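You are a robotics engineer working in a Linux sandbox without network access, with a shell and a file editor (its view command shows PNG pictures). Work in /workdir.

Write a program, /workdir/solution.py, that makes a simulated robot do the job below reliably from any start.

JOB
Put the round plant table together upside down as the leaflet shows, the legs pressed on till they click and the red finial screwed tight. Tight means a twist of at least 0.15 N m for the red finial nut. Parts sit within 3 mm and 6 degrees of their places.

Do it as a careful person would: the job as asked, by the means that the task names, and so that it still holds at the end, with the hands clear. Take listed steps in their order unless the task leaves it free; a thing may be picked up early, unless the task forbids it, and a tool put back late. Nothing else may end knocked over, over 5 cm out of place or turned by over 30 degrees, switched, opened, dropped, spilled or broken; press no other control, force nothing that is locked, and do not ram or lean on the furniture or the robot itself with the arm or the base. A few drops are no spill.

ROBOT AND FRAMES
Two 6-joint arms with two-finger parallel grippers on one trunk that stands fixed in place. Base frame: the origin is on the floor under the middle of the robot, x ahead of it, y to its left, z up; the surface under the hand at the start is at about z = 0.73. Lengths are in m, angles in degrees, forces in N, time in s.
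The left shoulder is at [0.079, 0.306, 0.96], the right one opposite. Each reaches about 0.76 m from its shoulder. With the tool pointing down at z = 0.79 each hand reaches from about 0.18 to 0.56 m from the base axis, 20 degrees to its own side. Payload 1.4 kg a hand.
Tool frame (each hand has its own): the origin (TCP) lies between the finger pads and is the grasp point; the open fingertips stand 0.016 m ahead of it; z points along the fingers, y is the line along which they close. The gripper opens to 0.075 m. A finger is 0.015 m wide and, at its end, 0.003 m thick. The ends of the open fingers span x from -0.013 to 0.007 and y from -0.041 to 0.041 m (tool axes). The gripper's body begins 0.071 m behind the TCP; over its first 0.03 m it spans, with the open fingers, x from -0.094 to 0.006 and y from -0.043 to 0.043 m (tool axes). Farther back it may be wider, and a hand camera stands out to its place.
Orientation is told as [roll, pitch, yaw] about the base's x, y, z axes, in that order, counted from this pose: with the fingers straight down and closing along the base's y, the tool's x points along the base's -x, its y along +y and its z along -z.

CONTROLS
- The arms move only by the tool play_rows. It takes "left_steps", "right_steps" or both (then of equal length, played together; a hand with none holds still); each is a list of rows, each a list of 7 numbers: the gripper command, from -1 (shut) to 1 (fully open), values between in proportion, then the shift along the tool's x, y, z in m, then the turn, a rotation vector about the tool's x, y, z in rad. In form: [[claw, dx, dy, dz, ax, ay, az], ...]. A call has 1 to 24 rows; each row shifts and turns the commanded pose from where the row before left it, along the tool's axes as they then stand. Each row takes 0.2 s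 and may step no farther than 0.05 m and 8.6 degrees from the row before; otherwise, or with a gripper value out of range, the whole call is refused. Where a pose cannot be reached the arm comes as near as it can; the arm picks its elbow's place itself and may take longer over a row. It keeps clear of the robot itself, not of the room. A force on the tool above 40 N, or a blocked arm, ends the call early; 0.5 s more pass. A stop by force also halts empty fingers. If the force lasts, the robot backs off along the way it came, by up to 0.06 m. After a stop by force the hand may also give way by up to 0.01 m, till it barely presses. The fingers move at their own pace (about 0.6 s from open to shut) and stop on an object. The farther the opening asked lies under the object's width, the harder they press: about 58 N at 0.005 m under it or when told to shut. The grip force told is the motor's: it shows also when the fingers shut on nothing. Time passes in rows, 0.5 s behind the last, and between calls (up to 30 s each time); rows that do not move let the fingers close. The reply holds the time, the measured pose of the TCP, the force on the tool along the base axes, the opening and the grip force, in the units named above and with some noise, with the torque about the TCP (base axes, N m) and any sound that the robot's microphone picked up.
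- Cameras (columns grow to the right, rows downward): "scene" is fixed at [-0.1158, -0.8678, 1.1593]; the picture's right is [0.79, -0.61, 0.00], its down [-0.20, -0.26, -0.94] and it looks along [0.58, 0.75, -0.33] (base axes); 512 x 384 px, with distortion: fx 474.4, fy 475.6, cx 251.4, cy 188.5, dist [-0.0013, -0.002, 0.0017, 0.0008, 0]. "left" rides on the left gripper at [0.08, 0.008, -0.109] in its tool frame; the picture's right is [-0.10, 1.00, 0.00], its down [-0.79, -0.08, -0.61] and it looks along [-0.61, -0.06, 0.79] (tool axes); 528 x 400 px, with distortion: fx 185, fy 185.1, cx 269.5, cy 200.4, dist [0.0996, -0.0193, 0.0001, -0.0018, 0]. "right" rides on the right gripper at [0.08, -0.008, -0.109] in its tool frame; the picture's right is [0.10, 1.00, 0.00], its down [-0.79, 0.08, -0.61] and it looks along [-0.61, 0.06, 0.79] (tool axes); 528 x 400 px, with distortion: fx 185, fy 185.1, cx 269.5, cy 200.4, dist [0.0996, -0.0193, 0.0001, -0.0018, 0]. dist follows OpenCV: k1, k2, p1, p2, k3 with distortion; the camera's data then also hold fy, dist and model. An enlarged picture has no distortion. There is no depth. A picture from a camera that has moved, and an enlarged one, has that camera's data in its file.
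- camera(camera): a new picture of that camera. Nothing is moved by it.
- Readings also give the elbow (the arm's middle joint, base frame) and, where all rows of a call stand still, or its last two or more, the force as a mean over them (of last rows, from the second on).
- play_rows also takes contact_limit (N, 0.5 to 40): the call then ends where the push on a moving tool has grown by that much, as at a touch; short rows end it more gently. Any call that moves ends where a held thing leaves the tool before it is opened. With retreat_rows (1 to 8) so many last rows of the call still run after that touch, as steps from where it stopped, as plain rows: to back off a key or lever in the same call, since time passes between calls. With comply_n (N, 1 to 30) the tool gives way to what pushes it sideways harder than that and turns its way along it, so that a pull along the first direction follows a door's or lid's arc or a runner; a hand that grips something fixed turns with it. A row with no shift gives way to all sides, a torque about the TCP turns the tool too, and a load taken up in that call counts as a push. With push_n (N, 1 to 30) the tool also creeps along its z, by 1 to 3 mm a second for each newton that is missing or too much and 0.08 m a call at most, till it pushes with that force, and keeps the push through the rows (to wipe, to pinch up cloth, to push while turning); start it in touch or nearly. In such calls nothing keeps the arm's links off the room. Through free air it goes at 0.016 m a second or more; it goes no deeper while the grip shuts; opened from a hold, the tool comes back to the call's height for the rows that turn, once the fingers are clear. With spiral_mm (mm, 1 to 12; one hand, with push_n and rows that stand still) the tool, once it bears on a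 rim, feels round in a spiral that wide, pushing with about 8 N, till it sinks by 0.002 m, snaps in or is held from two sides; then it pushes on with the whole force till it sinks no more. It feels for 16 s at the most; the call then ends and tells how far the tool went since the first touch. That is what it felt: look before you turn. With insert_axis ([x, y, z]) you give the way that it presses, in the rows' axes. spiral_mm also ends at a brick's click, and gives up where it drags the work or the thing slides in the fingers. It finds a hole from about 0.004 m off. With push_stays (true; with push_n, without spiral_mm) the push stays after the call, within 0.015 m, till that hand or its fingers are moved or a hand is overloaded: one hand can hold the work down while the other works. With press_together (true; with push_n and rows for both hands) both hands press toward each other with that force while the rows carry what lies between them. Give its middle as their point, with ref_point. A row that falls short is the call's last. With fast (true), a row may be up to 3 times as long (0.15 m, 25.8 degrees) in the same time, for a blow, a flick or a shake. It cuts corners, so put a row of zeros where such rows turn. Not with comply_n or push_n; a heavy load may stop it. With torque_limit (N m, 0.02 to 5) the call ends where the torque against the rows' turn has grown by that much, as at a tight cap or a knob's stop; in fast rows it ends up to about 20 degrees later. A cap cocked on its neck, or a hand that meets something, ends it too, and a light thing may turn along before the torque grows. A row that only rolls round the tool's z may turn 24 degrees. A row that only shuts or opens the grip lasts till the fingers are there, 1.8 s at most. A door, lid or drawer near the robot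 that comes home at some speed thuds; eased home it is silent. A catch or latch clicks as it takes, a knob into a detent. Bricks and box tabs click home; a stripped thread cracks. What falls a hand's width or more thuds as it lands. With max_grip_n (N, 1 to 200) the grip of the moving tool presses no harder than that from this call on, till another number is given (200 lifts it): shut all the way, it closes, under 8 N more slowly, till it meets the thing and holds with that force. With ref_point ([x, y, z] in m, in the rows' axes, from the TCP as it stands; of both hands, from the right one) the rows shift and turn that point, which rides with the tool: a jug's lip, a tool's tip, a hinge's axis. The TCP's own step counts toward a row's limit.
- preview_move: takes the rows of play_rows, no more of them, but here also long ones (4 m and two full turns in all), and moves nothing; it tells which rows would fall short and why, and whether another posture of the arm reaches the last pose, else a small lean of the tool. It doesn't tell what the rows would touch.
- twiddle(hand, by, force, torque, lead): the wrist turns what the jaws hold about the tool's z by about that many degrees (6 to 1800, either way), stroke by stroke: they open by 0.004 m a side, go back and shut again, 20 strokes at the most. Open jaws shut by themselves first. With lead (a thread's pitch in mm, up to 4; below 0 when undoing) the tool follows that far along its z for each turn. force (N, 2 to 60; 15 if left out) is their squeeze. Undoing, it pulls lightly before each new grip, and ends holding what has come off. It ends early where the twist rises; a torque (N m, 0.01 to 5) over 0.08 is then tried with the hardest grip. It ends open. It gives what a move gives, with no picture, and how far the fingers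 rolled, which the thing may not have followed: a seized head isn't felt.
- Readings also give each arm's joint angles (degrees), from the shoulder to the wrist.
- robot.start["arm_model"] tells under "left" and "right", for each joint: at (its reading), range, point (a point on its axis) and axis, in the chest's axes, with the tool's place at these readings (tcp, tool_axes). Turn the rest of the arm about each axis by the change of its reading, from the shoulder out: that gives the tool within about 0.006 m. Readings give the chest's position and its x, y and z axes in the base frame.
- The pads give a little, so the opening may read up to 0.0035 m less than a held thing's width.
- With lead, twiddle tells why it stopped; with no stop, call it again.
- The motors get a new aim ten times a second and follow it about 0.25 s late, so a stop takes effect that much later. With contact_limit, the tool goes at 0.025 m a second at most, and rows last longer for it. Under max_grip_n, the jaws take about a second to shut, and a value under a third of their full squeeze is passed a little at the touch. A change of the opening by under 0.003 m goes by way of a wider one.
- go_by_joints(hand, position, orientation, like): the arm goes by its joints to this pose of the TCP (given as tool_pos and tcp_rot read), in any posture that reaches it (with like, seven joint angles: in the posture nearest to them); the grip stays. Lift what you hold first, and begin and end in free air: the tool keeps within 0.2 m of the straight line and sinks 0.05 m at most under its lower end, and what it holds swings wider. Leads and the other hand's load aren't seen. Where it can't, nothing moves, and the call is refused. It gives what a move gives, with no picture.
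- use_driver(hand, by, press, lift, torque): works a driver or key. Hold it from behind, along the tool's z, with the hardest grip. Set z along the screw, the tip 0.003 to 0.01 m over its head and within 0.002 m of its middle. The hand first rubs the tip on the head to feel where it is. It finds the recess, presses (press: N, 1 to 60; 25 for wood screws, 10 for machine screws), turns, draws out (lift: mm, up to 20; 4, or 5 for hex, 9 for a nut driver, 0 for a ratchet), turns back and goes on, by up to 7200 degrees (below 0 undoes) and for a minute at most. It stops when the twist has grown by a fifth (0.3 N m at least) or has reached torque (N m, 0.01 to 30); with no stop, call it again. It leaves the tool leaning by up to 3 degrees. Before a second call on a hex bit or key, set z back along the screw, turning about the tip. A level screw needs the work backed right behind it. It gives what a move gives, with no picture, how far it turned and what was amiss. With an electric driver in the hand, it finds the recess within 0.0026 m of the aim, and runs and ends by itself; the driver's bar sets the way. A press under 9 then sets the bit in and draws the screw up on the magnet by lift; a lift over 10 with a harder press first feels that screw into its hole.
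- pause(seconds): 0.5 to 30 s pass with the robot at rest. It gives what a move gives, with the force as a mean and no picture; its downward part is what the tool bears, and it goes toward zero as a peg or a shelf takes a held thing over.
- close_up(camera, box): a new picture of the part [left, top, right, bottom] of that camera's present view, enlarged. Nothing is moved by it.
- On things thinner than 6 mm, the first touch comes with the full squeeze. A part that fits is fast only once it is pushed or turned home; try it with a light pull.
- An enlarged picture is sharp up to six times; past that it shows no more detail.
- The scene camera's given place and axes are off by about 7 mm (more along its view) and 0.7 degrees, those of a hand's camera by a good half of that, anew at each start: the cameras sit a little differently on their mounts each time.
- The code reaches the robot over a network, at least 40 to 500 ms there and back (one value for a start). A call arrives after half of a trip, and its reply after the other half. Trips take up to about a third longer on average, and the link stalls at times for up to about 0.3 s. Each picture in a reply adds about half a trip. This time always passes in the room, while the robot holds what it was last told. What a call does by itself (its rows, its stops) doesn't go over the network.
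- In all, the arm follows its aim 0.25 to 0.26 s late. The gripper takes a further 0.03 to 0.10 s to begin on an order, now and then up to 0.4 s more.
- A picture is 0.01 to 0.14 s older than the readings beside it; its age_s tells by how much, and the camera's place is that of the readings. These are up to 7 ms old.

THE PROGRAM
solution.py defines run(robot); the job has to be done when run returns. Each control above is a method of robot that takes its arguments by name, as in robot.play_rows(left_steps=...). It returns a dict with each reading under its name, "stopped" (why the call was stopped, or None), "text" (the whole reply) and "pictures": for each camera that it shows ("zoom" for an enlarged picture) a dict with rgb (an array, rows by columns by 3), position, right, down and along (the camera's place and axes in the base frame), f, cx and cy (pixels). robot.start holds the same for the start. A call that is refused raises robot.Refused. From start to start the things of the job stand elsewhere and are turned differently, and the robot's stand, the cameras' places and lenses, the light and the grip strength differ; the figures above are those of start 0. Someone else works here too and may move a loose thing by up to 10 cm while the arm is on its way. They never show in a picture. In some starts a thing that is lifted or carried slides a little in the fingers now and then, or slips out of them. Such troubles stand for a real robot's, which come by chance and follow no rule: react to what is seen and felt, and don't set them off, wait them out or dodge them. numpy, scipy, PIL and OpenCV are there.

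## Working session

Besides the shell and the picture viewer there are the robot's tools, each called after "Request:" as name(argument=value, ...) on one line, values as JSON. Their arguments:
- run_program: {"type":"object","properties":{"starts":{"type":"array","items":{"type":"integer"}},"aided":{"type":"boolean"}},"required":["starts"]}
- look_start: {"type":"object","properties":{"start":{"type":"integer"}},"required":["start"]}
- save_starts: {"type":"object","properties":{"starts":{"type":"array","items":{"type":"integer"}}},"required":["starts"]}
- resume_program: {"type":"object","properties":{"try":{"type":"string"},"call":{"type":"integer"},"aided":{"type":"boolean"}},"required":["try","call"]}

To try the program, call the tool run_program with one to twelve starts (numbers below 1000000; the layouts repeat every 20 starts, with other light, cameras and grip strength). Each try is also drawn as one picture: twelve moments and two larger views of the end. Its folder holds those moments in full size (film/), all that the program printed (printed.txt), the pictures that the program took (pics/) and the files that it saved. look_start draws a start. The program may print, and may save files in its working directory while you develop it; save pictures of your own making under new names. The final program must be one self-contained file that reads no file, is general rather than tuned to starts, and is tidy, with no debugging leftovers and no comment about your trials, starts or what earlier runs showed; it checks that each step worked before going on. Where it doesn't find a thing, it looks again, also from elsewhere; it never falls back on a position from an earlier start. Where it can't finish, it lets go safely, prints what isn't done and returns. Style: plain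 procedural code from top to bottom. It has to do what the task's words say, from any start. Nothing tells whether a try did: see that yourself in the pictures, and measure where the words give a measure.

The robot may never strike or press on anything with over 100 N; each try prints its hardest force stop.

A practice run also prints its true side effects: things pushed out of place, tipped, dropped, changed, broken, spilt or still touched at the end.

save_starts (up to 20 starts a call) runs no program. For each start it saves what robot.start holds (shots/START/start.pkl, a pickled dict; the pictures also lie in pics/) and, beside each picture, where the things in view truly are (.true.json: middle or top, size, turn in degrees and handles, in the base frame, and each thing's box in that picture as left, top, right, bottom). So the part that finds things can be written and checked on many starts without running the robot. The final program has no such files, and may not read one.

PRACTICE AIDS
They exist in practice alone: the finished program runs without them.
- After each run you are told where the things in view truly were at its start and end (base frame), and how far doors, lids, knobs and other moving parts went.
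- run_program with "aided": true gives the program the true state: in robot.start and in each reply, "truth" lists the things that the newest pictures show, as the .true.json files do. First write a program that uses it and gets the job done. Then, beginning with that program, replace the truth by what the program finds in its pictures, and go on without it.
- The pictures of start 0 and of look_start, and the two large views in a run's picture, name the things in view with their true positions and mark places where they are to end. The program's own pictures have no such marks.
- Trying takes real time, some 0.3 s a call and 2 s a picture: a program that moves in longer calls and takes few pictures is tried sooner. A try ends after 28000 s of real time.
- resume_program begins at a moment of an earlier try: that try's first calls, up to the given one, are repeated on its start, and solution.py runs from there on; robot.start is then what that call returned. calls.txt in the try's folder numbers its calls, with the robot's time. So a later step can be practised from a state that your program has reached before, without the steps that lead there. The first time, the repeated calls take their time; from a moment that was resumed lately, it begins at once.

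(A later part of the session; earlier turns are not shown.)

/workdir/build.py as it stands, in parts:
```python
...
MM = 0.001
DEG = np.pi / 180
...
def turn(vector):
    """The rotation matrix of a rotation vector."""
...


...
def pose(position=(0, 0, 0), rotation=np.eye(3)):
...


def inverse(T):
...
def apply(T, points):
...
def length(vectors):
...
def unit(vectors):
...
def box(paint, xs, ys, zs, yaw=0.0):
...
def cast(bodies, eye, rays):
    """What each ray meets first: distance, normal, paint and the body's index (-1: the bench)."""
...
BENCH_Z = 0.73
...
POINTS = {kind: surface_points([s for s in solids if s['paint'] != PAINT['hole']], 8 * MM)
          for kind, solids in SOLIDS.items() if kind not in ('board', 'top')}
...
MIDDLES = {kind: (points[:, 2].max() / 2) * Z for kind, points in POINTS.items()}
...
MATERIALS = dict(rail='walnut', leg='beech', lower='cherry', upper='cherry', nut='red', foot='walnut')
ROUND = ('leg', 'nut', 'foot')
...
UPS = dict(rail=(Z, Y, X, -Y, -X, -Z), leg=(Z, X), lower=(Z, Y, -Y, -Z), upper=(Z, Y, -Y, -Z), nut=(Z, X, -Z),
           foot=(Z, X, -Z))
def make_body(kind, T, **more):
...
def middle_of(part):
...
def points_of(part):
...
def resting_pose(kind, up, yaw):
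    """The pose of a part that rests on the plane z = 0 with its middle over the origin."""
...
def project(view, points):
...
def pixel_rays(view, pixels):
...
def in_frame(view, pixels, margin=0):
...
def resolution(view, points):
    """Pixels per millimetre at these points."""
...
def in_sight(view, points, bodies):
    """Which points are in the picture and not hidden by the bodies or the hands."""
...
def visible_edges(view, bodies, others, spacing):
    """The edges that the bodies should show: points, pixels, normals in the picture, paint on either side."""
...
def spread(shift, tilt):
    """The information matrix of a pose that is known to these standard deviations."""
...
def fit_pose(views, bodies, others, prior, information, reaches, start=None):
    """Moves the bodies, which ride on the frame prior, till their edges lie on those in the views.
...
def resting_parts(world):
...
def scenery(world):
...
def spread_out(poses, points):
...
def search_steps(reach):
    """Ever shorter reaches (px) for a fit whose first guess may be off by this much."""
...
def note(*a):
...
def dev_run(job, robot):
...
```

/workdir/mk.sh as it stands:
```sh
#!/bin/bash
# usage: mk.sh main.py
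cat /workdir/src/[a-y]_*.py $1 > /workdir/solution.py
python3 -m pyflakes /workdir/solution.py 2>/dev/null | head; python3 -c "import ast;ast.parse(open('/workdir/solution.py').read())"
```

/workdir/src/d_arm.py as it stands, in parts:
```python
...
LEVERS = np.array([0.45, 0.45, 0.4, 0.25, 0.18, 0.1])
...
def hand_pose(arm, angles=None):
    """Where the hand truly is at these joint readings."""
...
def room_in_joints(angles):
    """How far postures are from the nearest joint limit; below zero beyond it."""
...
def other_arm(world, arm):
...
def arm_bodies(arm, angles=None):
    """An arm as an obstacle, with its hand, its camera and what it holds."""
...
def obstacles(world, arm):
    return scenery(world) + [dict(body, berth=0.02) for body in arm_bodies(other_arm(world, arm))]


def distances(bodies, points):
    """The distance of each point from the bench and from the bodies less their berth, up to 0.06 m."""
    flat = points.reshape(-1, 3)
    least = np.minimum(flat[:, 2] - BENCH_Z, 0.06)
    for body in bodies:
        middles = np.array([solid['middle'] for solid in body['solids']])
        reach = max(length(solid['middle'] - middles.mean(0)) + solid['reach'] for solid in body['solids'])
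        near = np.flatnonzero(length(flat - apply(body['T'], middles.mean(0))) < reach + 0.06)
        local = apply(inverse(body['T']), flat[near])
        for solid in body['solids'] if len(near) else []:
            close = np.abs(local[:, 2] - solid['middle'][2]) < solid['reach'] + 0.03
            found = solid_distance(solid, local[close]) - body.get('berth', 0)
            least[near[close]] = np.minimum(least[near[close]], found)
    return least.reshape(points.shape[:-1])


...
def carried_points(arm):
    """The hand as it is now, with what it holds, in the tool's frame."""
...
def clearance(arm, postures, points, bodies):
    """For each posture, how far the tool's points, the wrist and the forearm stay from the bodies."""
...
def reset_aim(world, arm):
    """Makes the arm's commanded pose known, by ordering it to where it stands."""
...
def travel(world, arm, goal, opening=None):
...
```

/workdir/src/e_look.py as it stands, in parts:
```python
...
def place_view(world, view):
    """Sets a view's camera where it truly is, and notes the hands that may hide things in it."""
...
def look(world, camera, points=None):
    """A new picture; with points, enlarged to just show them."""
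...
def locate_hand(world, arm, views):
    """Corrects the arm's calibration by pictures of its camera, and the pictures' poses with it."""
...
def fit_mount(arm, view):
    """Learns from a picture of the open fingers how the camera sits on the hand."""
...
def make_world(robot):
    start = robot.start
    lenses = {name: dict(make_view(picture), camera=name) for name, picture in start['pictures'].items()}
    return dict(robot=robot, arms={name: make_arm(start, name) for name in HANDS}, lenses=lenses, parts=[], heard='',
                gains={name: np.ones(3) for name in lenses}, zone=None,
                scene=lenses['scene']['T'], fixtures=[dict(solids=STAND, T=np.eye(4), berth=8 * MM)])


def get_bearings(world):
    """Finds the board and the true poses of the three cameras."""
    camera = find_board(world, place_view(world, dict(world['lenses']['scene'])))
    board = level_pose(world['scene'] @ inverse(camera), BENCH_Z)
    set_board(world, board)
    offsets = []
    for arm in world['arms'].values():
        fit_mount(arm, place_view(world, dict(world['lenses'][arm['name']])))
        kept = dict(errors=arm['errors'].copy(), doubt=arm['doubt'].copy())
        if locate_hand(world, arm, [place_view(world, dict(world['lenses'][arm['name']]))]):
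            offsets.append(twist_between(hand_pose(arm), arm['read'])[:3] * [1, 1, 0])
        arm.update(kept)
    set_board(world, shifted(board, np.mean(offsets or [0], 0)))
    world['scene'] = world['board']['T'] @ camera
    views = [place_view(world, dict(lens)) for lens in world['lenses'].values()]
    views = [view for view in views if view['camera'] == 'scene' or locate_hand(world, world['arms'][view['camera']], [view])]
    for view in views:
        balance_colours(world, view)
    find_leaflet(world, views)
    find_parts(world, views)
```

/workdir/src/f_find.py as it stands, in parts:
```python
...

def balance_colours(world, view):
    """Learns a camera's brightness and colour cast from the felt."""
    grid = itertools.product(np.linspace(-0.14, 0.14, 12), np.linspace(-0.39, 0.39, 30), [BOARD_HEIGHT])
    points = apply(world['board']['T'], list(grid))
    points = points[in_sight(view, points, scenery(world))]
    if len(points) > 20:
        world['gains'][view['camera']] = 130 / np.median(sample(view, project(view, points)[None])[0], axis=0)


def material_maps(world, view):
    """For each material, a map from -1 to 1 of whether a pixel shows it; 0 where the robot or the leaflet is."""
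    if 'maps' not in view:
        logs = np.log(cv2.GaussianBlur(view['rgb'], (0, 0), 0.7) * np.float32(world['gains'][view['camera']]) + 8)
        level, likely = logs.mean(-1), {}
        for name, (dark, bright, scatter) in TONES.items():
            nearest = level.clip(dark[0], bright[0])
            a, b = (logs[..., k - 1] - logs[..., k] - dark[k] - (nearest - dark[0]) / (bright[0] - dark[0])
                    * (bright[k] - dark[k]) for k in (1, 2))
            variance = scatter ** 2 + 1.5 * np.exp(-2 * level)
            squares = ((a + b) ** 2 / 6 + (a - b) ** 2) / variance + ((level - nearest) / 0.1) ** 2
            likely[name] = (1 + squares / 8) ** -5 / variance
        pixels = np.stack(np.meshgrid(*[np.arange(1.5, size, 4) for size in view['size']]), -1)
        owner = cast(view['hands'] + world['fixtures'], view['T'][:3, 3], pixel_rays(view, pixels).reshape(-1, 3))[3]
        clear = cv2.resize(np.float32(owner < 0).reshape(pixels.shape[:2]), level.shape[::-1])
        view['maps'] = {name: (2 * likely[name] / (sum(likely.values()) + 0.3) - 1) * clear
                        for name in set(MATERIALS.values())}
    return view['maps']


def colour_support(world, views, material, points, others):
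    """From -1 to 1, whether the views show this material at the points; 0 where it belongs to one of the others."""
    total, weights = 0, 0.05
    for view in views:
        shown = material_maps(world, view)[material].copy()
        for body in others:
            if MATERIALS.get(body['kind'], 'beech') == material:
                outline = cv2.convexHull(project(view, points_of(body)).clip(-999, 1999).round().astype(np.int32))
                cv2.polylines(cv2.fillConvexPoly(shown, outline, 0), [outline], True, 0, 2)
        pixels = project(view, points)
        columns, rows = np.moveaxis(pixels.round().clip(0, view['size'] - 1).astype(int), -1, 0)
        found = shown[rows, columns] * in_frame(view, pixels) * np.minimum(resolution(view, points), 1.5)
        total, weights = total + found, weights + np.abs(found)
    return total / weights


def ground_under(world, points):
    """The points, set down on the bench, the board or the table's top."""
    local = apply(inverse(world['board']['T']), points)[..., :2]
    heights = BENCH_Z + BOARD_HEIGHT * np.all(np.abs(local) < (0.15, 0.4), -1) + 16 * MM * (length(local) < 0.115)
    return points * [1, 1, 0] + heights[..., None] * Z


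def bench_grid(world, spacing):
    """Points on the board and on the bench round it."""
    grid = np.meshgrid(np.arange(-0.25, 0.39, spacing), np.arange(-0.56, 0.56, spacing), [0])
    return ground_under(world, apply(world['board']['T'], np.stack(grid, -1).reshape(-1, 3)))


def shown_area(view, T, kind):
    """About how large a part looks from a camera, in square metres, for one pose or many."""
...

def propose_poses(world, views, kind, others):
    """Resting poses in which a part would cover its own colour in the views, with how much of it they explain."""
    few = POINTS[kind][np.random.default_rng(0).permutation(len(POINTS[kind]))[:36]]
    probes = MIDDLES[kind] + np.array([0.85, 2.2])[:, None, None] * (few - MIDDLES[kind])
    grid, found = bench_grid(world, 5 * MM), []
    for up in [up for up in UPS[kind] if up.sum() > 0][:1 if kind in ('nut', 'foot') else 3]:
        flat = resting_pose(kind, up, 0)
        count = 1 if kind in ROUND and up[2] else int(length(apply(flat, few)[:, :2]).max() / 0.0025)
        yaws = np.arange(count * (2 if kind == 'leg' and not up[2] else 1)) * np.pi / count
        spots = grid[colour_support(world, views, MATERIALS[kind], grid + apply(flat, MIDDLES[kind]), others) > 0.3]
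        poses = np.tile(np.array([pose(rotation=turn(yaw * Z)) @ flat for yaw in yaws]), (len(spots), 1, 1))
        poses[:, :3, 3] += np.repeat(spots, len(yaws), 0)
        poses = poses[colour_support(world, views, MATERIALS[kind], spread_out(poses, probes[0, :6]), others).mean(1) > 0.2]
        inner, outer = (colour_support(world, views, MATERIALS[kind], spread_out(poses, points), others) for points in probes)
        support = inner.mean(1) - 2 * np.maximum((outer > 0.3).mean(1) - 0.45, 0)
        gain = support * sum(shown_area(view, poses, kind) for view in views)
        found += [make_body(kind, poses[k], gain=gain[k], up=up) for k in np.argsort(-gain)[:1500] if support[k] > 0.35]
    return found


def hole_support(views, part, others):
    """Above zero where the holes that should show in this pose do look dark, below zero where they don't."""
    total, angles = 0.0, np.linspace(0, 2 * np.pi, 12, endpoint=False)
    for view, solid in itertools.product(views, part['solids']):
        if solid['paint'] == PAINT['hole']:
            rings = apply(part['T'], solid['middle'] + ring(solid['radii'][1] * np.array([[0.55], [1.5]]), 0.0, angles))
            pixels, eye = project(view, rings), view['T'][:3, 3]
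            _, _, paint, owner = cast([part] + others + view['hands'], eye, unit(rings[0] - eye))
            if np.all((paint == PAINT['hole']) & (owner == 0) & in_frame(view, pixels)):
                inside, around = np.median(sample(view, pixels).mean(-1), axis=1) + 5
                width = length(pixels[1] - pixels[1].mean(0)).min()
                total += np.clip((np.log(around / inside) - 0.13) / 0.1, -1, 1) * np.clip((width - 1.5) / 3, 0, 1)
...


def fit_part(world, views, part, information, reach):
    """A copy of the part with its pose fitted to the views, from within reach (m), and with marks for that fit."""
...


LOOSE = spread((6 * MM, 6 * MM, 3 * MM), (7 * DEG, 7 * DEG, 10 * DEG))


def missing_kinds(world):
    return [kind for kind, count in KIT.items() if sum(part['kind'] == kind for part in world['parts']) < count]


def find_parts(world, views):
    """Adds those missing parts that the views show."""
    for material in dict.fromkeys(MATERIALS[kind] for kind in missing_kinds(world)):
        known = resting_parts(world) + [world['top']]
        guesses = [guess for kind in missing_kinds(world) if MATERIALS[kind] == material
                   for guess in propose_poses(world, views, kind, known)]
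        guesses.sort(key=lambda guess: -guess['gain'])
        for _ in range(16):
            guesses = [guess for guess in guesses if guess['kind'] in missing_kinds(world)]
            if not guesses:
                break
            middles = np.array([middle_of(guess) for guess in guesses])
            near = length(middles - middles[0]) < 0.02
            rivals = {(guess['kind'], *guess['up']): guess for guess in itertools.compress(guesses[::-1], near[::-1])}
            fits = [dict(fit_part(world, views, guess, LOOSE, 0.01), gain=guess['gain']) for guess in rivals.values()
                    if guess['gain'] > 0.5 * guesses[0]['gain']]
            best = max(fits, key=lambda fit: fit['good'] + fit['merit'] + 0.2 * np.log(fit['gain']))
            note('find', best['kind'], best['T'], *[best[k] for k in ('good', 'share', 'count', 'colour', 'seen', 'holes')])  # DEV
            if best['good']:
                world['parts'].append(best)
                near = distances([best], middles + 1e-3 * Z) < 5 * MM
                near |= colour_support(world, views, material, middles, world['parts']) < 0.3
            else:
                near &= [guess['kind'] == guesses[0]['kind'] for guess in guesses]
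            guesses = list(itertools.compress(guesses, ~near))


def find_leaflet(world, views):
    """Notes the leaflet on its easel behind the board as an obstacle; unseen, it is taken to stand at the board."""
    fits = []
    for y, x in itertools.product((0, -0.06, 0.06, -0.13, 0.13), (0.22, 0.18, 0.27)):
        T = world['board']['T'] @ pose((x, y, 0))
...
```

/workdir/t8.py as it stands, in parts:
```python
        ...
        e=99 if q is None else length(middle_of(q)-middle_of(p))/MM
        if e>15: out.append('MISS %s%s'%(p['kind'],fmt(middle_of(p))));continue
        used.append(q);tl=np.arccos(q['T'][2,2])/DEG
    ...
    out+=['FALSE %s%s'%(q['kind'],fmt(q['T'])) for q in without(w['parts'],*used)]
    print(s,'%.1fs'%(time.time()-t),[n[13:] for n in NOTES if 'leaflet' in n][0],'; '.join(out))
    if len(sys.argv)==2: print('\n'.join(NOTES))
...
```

View /workdir/v/m.png

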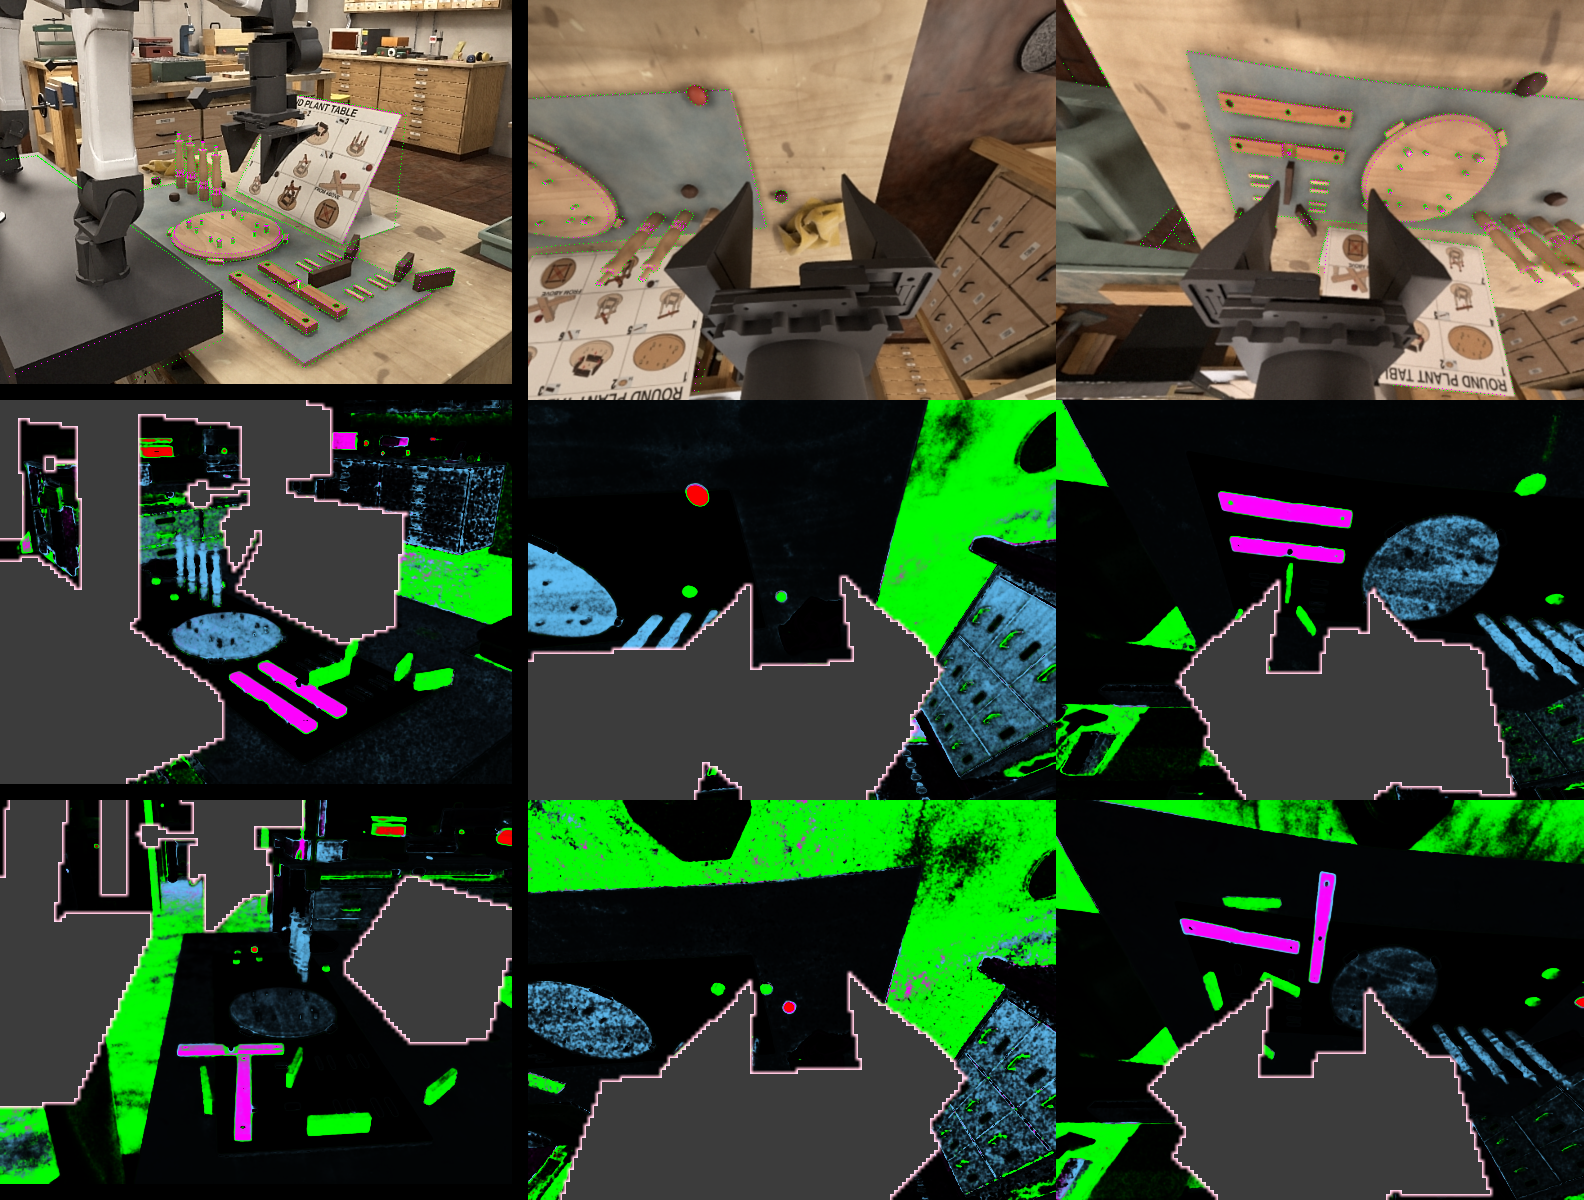

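```bash
cd /workdir && python3 - <<'E'
s=open('src/f_find.py').read()
a=s.index("        pixels = np.stack(np.meshgrid(*[np.arange(1.5"); b=s.index('def ground_under')
s=s[:a]+'''        pixels = np.stack(np.meshgrid(*[np.arange(1.5, size, 4) for size in view['size']]), -1)
        eye, rays = view['T'][:3, 3], pixel_rays(view, pixels)
        clear = cast(view['hands'] + world['fixtures'], eye, rays.reshape(-1, 3))[3].reshape(pixels.shape[:2]) < 0
        lands = eye + rays * ((eye[2] - BENCH_Z - 0.02) / np.maximum(-rays[..., 2:], 0.01))
        beyond = np.any(np.abs(apply(inverse(world['board']['T']), lands)[..., :2] - AREA.mean(0)) > np.ptp(AREA, axis=0) / 2, -1)
        clear, beyond = (cv2.resize(np.float32(mask), level.shape[::-1]) for mask in (clear, beyond))
        view['maps'] = {name: (2 * likely[name] / (sum(likely.values()) + 0.3) - 1) * clear
                        for name in set(MATERIALS.values())}
        # The floor has the colour of walnut: patches that lie mostly beyond the work area tell nothing.
        _, patches = cv2.connectedComponents(np.uint8(view['maps']['walnut'] > 0))
        floor = np.bincount(patches.ravel(), beyond.ravel()) > 0.5 * np.bincount(patches.ravel())
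        view['maps']['walnut'][floor[patches] & (patches > 0)] = 0
    return view['maps']


def unexplained(world, view, material, bodies):
    """A view's map of a material, blank where these bodies account for it."""
    shown = material_maps(world, view)[material].copy()
    for body in bodies:
        if MATERIALS.get(body['kind'], 'beech') == material:
            outline = cv2.convexHull(project(view, points_of(body)).clip(-999, 1999).round().astype(np.int32))
            covered = cv2.dilate(cv2.fillConvexPoly(np.zeros(shown.shape, np.uint8), outline, 1), np.ones((3, 3)))
            shown[(covered > 0) & ((shown > 0) | (body is world['top']))] = 0
    return shown


def read_map(view, shown, pixels):
    columns, rows = np.moveaxis(pixels.round().clip(0, view['size'] - 1).astype(int), -1, 0)
    return shown[rows, columns] * in_frame(view, pixels)


'''+s[b:]
s=s.replace('''    grid = np.meshgrid(np.arange(-0.25, 0.39, spacing), np.arange(-0.56, 0.56, spacing), [0])''','''    grid = np.meshgrid(np.arange(*AREA[:, 0], spacing), np.arange(*AREA[:, 1], spacing), [0])''')
s=s.replace('''

def balance_colours''','''
AREA = np.array([(-0.25, -0.54), (0.39, 0.58)])
LOOSE = spread((6 * MM, 6 * MM, 3 * MM), (7 * DEG, 7 * DEG, 10 * DEG))
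STANDING = spread((6 * MM, 6 * MM, 1 * MM), (DEG, DEG, 10 * DEG))


def balance_colours''',1)
s=s.replace('''LOOSE = spread((6 * MM, 6 * MM, 3 * MM), (7 * DEG, 7 * DEG, 10 * DEG))


def missing''','def missing')
a=s.index("def propose_poses"); b=s.index('def hole_support')
s=s[:a]+'''def colour_gain(views, maps, kind, poses, count=40):
    """For each pose of a part, how much of its colour it would explain in the views, less where it is not shown."""
    few = POINTS[kind][np.random.default_rng(0).permutation(len(POINTS[kind]))[:count]]
    points = spread_out(poses, MIDDLES[kind] + 0.9 * (few - MIDDLES[kind]))
    return sum(read_map(view, shown, project(view, points)).mean(1) * shown_area(view, poses, kind)
               * np.minimum(resolution(view, poses[:, :3, 3]), 1.0) for view, shown in zip(views, maps))


def propose_poses(world, views, maps, kind, up):
    """Poses in which a part, resting with this axis up, would cover its own colour in the views."""
    flat, grid = resting_pose(kind, up, 0), bench_grid(world, 5 * MM)
    count = 1 if kind in ROUND and up[2] else int(length(apply(flat, POINTS[kind])[:, :2]).max() / 0.0025)
    yaws = np.arange(count * (2 if kind == 'leg' and not up[2] else 1)) * np.pi / count
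    if MATERIALS[kind] == 'cherry' or kind == 'rail' and not up[0]:
        grid = np.vstack([grid, grid + 7 * MM * Z])
    middles = grid + apply(flat, MIDDLES[kind])
    shown = [read_map(view, cv2.dilate(shown, np.ones((3, 3))), project(view, middles)) for view, shown in zip(views, maps)]
    spots = grid[np.sum(shown, 0) > 0.3]
    poses = np.tile(np.array([pose(rotation=turn(yaw * Z)) @ flat for yaw in yaws]), (len(spots), 1, 1))
    poses[:, :3, 3] += np.repeat(spots, len(yaws), 0)
    for probes, kept in ((8, 5000), (40, 1200)):
        gain = colour_gain(views, maps, kind, poses, probes)
        poses = poses[np.argsort(-gain)[:min(kept, np.sum(gain > 0))]]
    return poses


'''+s[b:]
a=s.index("def fit_part"); b=s.index('def missing_kinds')
s=s[:a]+'''def judge(world, views, part, others):
    """Marks a fitted part: how much of it is in sight, whether its colour fills it, and ends at its outline."""
    material, middle = MATERIALS[part['kind']], middle_of(part)
    inner, filled, spilt = middle + 0.85 * (points_of(part) - middle), [[0]], [[0]]
    for view in views:
        filled.append(read_map(view, material_maps(world, view)[material], project(view, inner[in_sight(view, inner, others)])))
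        edges = visible_edges(view, [part], others + view['hands'], 4)
        shown = unexplained(world, view, material, [body for body in others if body.get('kind') in POINTS])
        own = np.isin(edges['paint'], [solid['paint'] for solid in part['solids']]) @ [1, -1]
        beside = edges['pixels'] + own[:, None] * edges['normals'] * (2 + 2 * resolution(view, middle))
        spilt.append(read_map(view, shown, beside[own != 0]) > 0.3)
    part.update(seen=max(map(len, filled)) / len(inner), colour=np.concatenate(filled).mean(),
                spill=np.concatenate(spilt).mean(), holes=hole_support(views, part, others))
    part['merit'] = part['share'] + 0.3 * part['colour'] - part['spill'] + 0.15 * part['holes']
    part['good'] = part['share'] - part['spill'] > 0.55 and part['count'] > 6 and part['colour'] > 0 and part['seen'] > 0.5
    return part


def fit_part(world, views, part, information, reach, others):
    """A copy of the part with its pose fitted to the views, from within reach (m) of where it is thought to be."""
    centre = pose(MIDDLES[part['kind']])
    views = [view for view in views if in_frame(view, project(view, points_of(part))).any()]
    steps = search_steps(reach * max([resolution(view, middle_of(part)) for view in views], default=0))
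    fit = fit_pose(views, [part], others, part['T'] @ centre, information, steps[:1] + steps)
    return judge(world, views, make_body(part['kind'], fit['T'] @ inverse(centre), share=fit['share'], count=fit['count'],
                                         information=information + fit['won']), others)


def freedom(part):
    """How well the pose of a resting part is known from a rough guess: a tall one cannot lean."""
    return STANDING if np.ptp(points_of(part)[:, 2]) > 0.08 else LOOSE


'''+s[b:]
a=s.index("def find_parts"); b=s.index('def find_leaflet')
s=s[:a]+'''def find_parts(world, views):
    """Adds those missing parts that the views show, the plainest first."""
    for material in dict.fromkeys(MATERIALS[kind] for kind in missing_kinds(world)):
        maps = [unexplained(world, view, material, resting_parts(world) + [world['top']]) for view in views]
        groups = [dict(kind=kind, poses=propose_poses(world, views, maps, kind, up))
                  for kind in missing_kinds(world) if MATERIALS[kind] == material
                  for up in UPS[kind][:dict(rail=3, nut=1, foot=1).get(kind, 2)]]
        for _ in range(20):
            for group in groups:
                group['gain'] = colour_gain(views, maps, group['kind'], group['poses'])
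                group['middles'] = spread_out(group['poses'], MIDDLES[group['kind']][None])[:, 0]
            groups = [group for group in groups if group['kind'] in missing_kinds(world)
                      and np.any(group['gain'] > 0.07 * np.sort(np.ptp(POINTS[group['kind']], axis=0))[1:].prod())]
            if not groups:
                break
            first = max(groups, key=lambda group: group['gain'].max())
            spot, fits = first['middles'][first['gain'].argmax()], []
            for group in groups:
                gain = group['gain'] * (length(group['middles'] - spot) < 0.02) / first['gain'].max()
                if gain.max() > 0.7:
                    guess = make_body(group['kind'], group['poses'][gain.argmax()])
                    fits.append(fit_part(world, views, guess, freedom(guess), 0.01, scenery(world)))
                    group['poses'] = group['poses'][length(group['middles'] - spot) > 0.012]
            best = max(fits, key=lambda fit: fit['good'] + fit['merit'])
            note('find', best['kind'], best['T'], *[best[k] for k in ('good', 'share', 'count', 'colour', 'spill', 'seen', 'holes')])  # DEV
            if best['good']:
                world['parts'].append(best)
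                maps = [unexplained(world, view, material, resting_parts(world) + [world['top']]) for view in views]


'''+s[b:]
open('src/f_find.py','w').write(s)
E
sed -i "s/'MISS %s%s'%(p\['kind'\],fmt(middle_of(p)))/'MISS %s(%d,%d)'%(p['kind'],*middle_of(p)[:2]*1000)/; s/,\[n\[13:\] for n in NOTES if 'leaflet' in n\]\[0\]//" t8.py; python3 t8.py
```

```text
0 3.1s foot e8 T9/28; MISS rail(575,-419); MISS foot(595,213); MISS leg(492,262); MISS leg(491,200); FALSE rail<266.7 -619.5 729.6 yaw 1.9 tilt 50.8>; FALSE foot<587.7 -410.1 734.7 yaw -1.9 tilt 18.3>; FALSE leg<507.4 231.7 735.8 yaw -0.2 tilt 2.1>
1 3.1s MISS foot(592,259); MISS foot(196,0); leg e4 T0/0
2 2.4s MISS foot(293,375); MISS foot(569,292); MISS rail(256,-185); MISS foot(213,-104); MISS foot(567,112); MISS leg(487,268); MISS leg(487,206); MISS nut(564,57); FALSE foot<261.5 -147.8 737.8 yaw -1.9 tilt 12.3>
3 2.4s MISS foot(565,217); MISS foot(536,161); rail e5 T79/90; MISS lower(205,-261); MISS leg(491,265)
4 2.4s MISS foot(345,132); MISS foot(581,174); MISS foot(496,334); MISS leg(489,264); MISS leg(489,202); MISS leg(489,140); MISS leg(489,78)
5 2.8s MISS foot(448,149); MISS rail(632,-476); foot e1 T5/180; MISS foot(527,116); MISS foot(673,19); leg e8 T0/0; MISS leg(587,203); nut e3 T3/180
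6 3.1s MISS foot(575,80); MISS rail(576,-458); MISS foot(543,254); rail e10 T3/0; MISS foot(201,72)
7 2.9s MISS foot(570,535); MISS rail(680,3); MISS foot(568,368); MISS lower(365,101); MISS upper(300,101); MISS leg(488,720); MISS leg(488,658); MISS leg(487,596); MISS leg(487,534); FALSE foot<666.0 30.2 731.2 yaw -0.2 tilt 6.9>; FALSE leg<530.5 601.8 738.0 yaw 0.0 tilt 0.8>; FALSE lower<301.7 101.4 745.9 yaw 89.8 tilt 7.3>; FALSE upper<365.3 101.1 746.3 yaw 89.9 tilt 2.6>
8 2.2s rail e2 T22/14; MISS foot(360,293); rail e14 T72/0; MISS foot(354,397); rail e5 T9/8; MISS rail(554,-323); MISS foot(332,78); MISS leg(485,272); MISS leg(486,210); MISS leg(487,148); MISS leg(487,86); MISS nut(595,230)
9 3.2s MISS foot(316,552); MISS foot(578,510); MISS foot(433,614); MISS rail(429,-41); MISS lower(219,151); MISS upper(567,-10); MISS leg(490,650); FALSE upper<219.6 151.4 729.1 yaw 90.5 tilt 0.8>
10 2.8s MISS foot(575,246); MISS foot(577,115); upper e1 T120/0; MISS leg(487,269)
11 3.3s rail e11 T8/8; leg e9 T0/0; MISS nut(583,-45)
12 2.3s MISS rail(337,-358); MISS foot(428,324); MISS foot(487,244); MISS foot(671,180); MISS lower(383,-243); MISS upper(397,-380); MISS leg(588,266); MISS leg(588,204); MISS leg(589,80); FALSE rail<343.9 -611.9 734.3 yaw -1.0 tilt 48.8>; FALSE lower<398.5 -379.9 746.2 yaw 85.3 tilt 4.7>; FALSE upper<384.1 -243.4 738.5 yaw 176.7 tilt 1.7>
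13 3.2s MISS foot(550,159); rail e4 T4/6; MISS leg(492,201); FALSE leg<505.8 229.0 737.4 yaw 1.1 tilt 0.9>
14 3.0s MISS foot(475,376); MISS rail(580,21); MISS leg(485,265); nut e1 T11/0; FALSE leg<494.7 285.1 738.1 yaw -0.2 tilt 0.6>
15 2.5s MISS foot(420,334); MISS foot(605,178); MISS rail(268,-347); MISS foot(350,336); MISS leg(488,262); MISS leg(489,200); MISS leg(489,76); MISS nut(566,230)
16 2.9s MISS foot(312,260); MISS foot(443,254); MISS rail(577,-379); MISS leg(490,264); MISS leg(490,202); MISS leg(490,78); FALSE rail<265.4 -619.3 729.2 yaw 0.3 tilt 54.1>
17 3.1s MISS foot(354,585); foot e3 T0/0; MISS lower(326,183); MISS upper(254,171); MISS leg(564,738); MISS leg(551,678); MISS nut(632,759); FALSE upper<326.9 184.2 747.1 yaw 77.2 tilt 1.4>; FALSE lower<255.4 170.6 746.6 yaw 78.0 tilt 1.6>
18 3.6s rail e8 T5/0; leg e5 T0/0
19 3.0s MISS foot(334,237); MISS foot(566,311); MISS foot(432,135); MISS lower(450,-255); MISS leg(487,264); MISS leg(487,202); FALSE lower<468.9 -256.2 738.9 yaw -2.1 tilt 2.0>
```

```bash
cd /workdir && cat >> src/f_find.py <<'E'


def sight_quality(eyes, points):
    """From 0 to 1, how well a hand's camera tells what lies at the points: near and from above is best."""
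    rays = points - eyes
    return np.clip(0.3 / length(rays), 0, 1) ** 2 * np.clip(0.3 - unit(rays)[..., 2], 0, 1)


def vantage(world, arm, points, worth):
    """The posture in which the arm's camera sees the points best, and its worth: worth(qualities) rates a view."""
    postures = world['random'].uniform((-90, -35, -50, 65, -45, -90), (90, 65, 55, 135, 45, 90), (3000, 6)) * DEG
    postures[:, 3] -= postures[:, 1] + postures[:, 2]
    postures = postures[room_in_joints(postures) > 3 * DEG]
    postures = postures[hand_pose(arm, postures)[:, 2, 3] > BENCH_Z + (0.2 if 'leg' in missing_kinds(world) else 0.1)]
    cameras = hand_pose(arm, postures) @ arm['mount']
    right, down, along = np.moveaxis(spread_out(inverse(cameras), points), -1, 0)
    framed = (np.abs(right) < along) & (down > -0.8 * along) & (down < np.clip(np.abs(right) - 0.4 * along, -0.2 * along, 0.2 * along))
    qualities = framed * (along > 0.1) * sight_quality(cameras[:, None, :3, 3], points)
    ease = 1 - 0.25 * length((postures - arm['angles']) * LEVERS)
    best = np.argsort(-worth(qualities) * ease)[:150]
    best = best[clearance(arm, postures[best], carried_points(arm), obstacles(world, arm)) > 0.025][:12]
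    for k in best:
        rays = points - cameras[k, :3, 3]
        qualities[k] *= cast(obstacles(world, arm), cameras[k, :3, 3], unit(rays))[0] > length(rays) - 0.03
    return max(((worth(qualities[k]) * ease[k], postures[k]) for k in best), key=lambda pair: pair[0], default=(0, None))
E
python3 - <<'E'
s=open('/workdir/src/e_look.py').read()
s=s.replace("zone=None,","views=[], random=np.random.default_rng(0),")
s=s.replace("    find_parts(world, views)\n","    world['views'] = views\n")
s=s.replace('''        fit_mount(arm, place_view(world, dict(world['lenses'][arm['name']])))
''','''        fit_mount(arm, place_view(world, dict(world['lenses'][arm['name']])))
        if hasattr(world['robot'], 'camera'):  # DEV
            fit_mount(arm, look(world, arm['name'], apply(hand_pose(arm), [(0.007, -0.06, -0.04), (0.007, 0.06, -0.04), (0.01, 0, 0.02)])))
''')
open('/workdir/src/e_look.py','w').write(s)
s=open('/workdir/src/d_arm.py').read()
s=s.replace('''    return scenery(world) + [dict(body, berth=0.02) for body in arm_bodies(other_arm(world, arm))]''','''    return scenery(world) + world['unknown'] + [dict(body, berth=0.02) for body in arm_bodies(other_arm(world, arm))]''')
open('/workdir/src/d_arm.py','w').write(s)
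E
cat > e5.py <<'E'


def job(robot):
    world = make_world(robot)
    get_bearings(world)
    world['unknown'] = [dict(solids=[box('hand', (-200, 300), (-480, 480), (0, 166))], T=world['board']['T'])]
    cells = bench_grid(world, 0.035) + 0.015 * Z
    cells = cells[distances(world['fixtures'], cells + 0.04 * Z) > 0]
    weights = np.where(distances([world['board']], cells + 0.045 * Z) < 0.059, 1.0, 0.3)
    local = np.abs(apply(inverse(world['board']['T']), cells))[:, :2]
    weights = np.where(np.all(local < (0.21, 0.46), 1), 1.0, 0.25)
    known = np.zeros(len(cells))
    def mark(view):
        np.maximum(known, in_sight(view, cells, scenery(world)) * sight_quality(view['T'][:3, 3], cells), out=known)
    for view in world['views']:
        if view['camera'] != 'scene': mark(view)
    for arm in world['arms'].values():
        reset_aim(world, arm)
    out = []
    for k in range(5):
        (worth, goal), arm = max(((vantage(world, arm, cells, lambda q: np.maximum(q - known, 0) @ weights), arm) for arm in world['arms'].values()), key=lambda p: p[0][0])
        travel(world, arm, goal, 0.02)
        view = look(world, arm['name'])
        ok = locate_hand(world, arm, [view])
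        out.append('%s %d %s' % (arm['name'], worth, ok))
        if ok:
            world['views'].append(view); mark(view)
    print(out, (known @ weights) / weights.sum())
    pickle.dump(dict(world, robot=None, lenses={k: dict(v, rgb=None) for k, v in world['lenses'].items()}, views=[dict(v, rgb=v['rgb'].astype(np.uint8)) for v in world['views']]), open('world.pkl', 'wb'))

def run(robot):
    dev_run(job, robot)
E
./mk.sh e5.py
```

```text
(no output)
```

Request:
run_program(starts=[0])

```text
start 0: the program ran to its end; ended at 4 s after 4 calls; force stops 0; side effects: none; picture: runs/008_start0/film.png
truly, at the start (base frame, m): walnut apron rail middle [0.58, -0.478, 0.751], turned 172.0 degrees; walnut bun foot middle [0.243, -0.015, 0.744], turned 17.0 degrees; walnut apron rail middle [0.548, -0.317, 0.754], turned 30.0 degrees; walnut bun foot middle [0.46, 0.361, 0.74], turned 6.0 degrees; walnut apron rail middle [0.443, -0.358, 0.754], turned 175.0 degrees; walnut bun foot middle [0.423, 0.18, 0.749], turned 14.0 degrees; walnut apron rail middle [0.578, -0.417, 0.751], turned 21.0 degrees; walnut bun foot middle [0.594, 0.216, 0.74], turned 19.0 degrees; stretcher with the stud middle [0.37, -0.355, 0.756], turned -90.0 degrees; stretcher with the middle hole middle [0.305, -0.355, 0.753], turned -90.0 degrees; turned table leg middle [0.49, 0.265, 0.817], turned -90.0 degrees; turned table leg middle [0.49, 0.203, 0.817], turned -90.0 degrees; turned table leg middle [0.49, 0.141, 0.817], turned -90.0 degrees; turned table leg middle [0.49, 0.079, 0.817], turned -90.0 degrees; red finial nut middle [0.259, 0.264, 0.748], turned -81.0 degrees; round plant table top middle [0.405, -0.09, 0.755], turned -90.0 degrees
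truly, at the end (base frame, m): walnut apron rail middle [0.58, -0.478, 0.751], turned 172.0 degrees; walnut bun foot middle [0.243, -0.015, 0.744], turned 17.0 degrees; walnut apron rail middle [0.548, -0.317, 0.754], turned 30.0 degrees; walnut bun foot middle [0.46, 0.361, 0.74], turned 6.0 degrees; walnut apron rail middle [0.443, -0.358, 0.754], turned 175.0 degrees; walnut bun foot middle [0.423, 0.18, 0.749], turned 14.0 degrees; walnut apron rail middle [0.578, -0.417, 0.751], turned 21.0 degrees; walnut bun foot middle [0.594, 0.216, 0.74], turned 19.0 degrees; stretcher with the stud middle [0.37, -0.355, 0.756], turned -90.0 degrees; stretcher with the middle hole middle [0.305, -0.355, 0.753], turned -90.0 degrees; turned table leg middle [0.49, 0.265, 0.817], turned -90.0 degrees; turned table leg middle [0.49, 0.203, 0.817], turned -90.0 degrees; turned table leg middle [0.49, 0.141, 0.817], turned -90.0 degrees; turned table leg middle [0.49, 0.079, 0.817], turned -90.0 degrees; red finial nut middle [0.259, 0.264, 0.748], turned -81.0 degrees; round plant table top middle [0.405, -0.09, 0.755], turned -90.0 degrees
Traceback (most recent call last):
  File "solution.py", line 1211, in dev_run
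    job(rec)
    ~~~^^^^^
  File "solution.py", line 1239, in job
    travel(world, arm, goal, 0.02)
    ~~~~~~^^^^^^^^^^^^^^^^^^^^^^^^
  File "solution.py", line 780, in travel
    follow(world, arm, find_path(world, arm, goal), opening)
                       ~~~~~~~~~^^^^^^^^^^^^^^^^^^
  File "solution.py", line 697, in find_path
    ends = np.array([start, goal])
ValueError: setting an array element with a sequence. The requested array has an inhomogeneous shape after 1 dimensions. The detected shape was (2,) + inhomogeneous part.

calls 4 pics 2 real 6 cpu 1
```

```bash
cd /workdir && sed -i 's/up to 0.06 m/up to 0.07 m/; s/BENCH_Z, 0.06)/BENCH_Z, 0.07)/; s/< reach + 0.06)/< reach + 0.07)/' src/d_arm.py && sed -i 's/obstacles(world, arm)) > 0.025\]/obstacles(world, arm)) > 0.02]/' src/f_find.py && ./mk.sh e5.py
```

```text
(no output)
```

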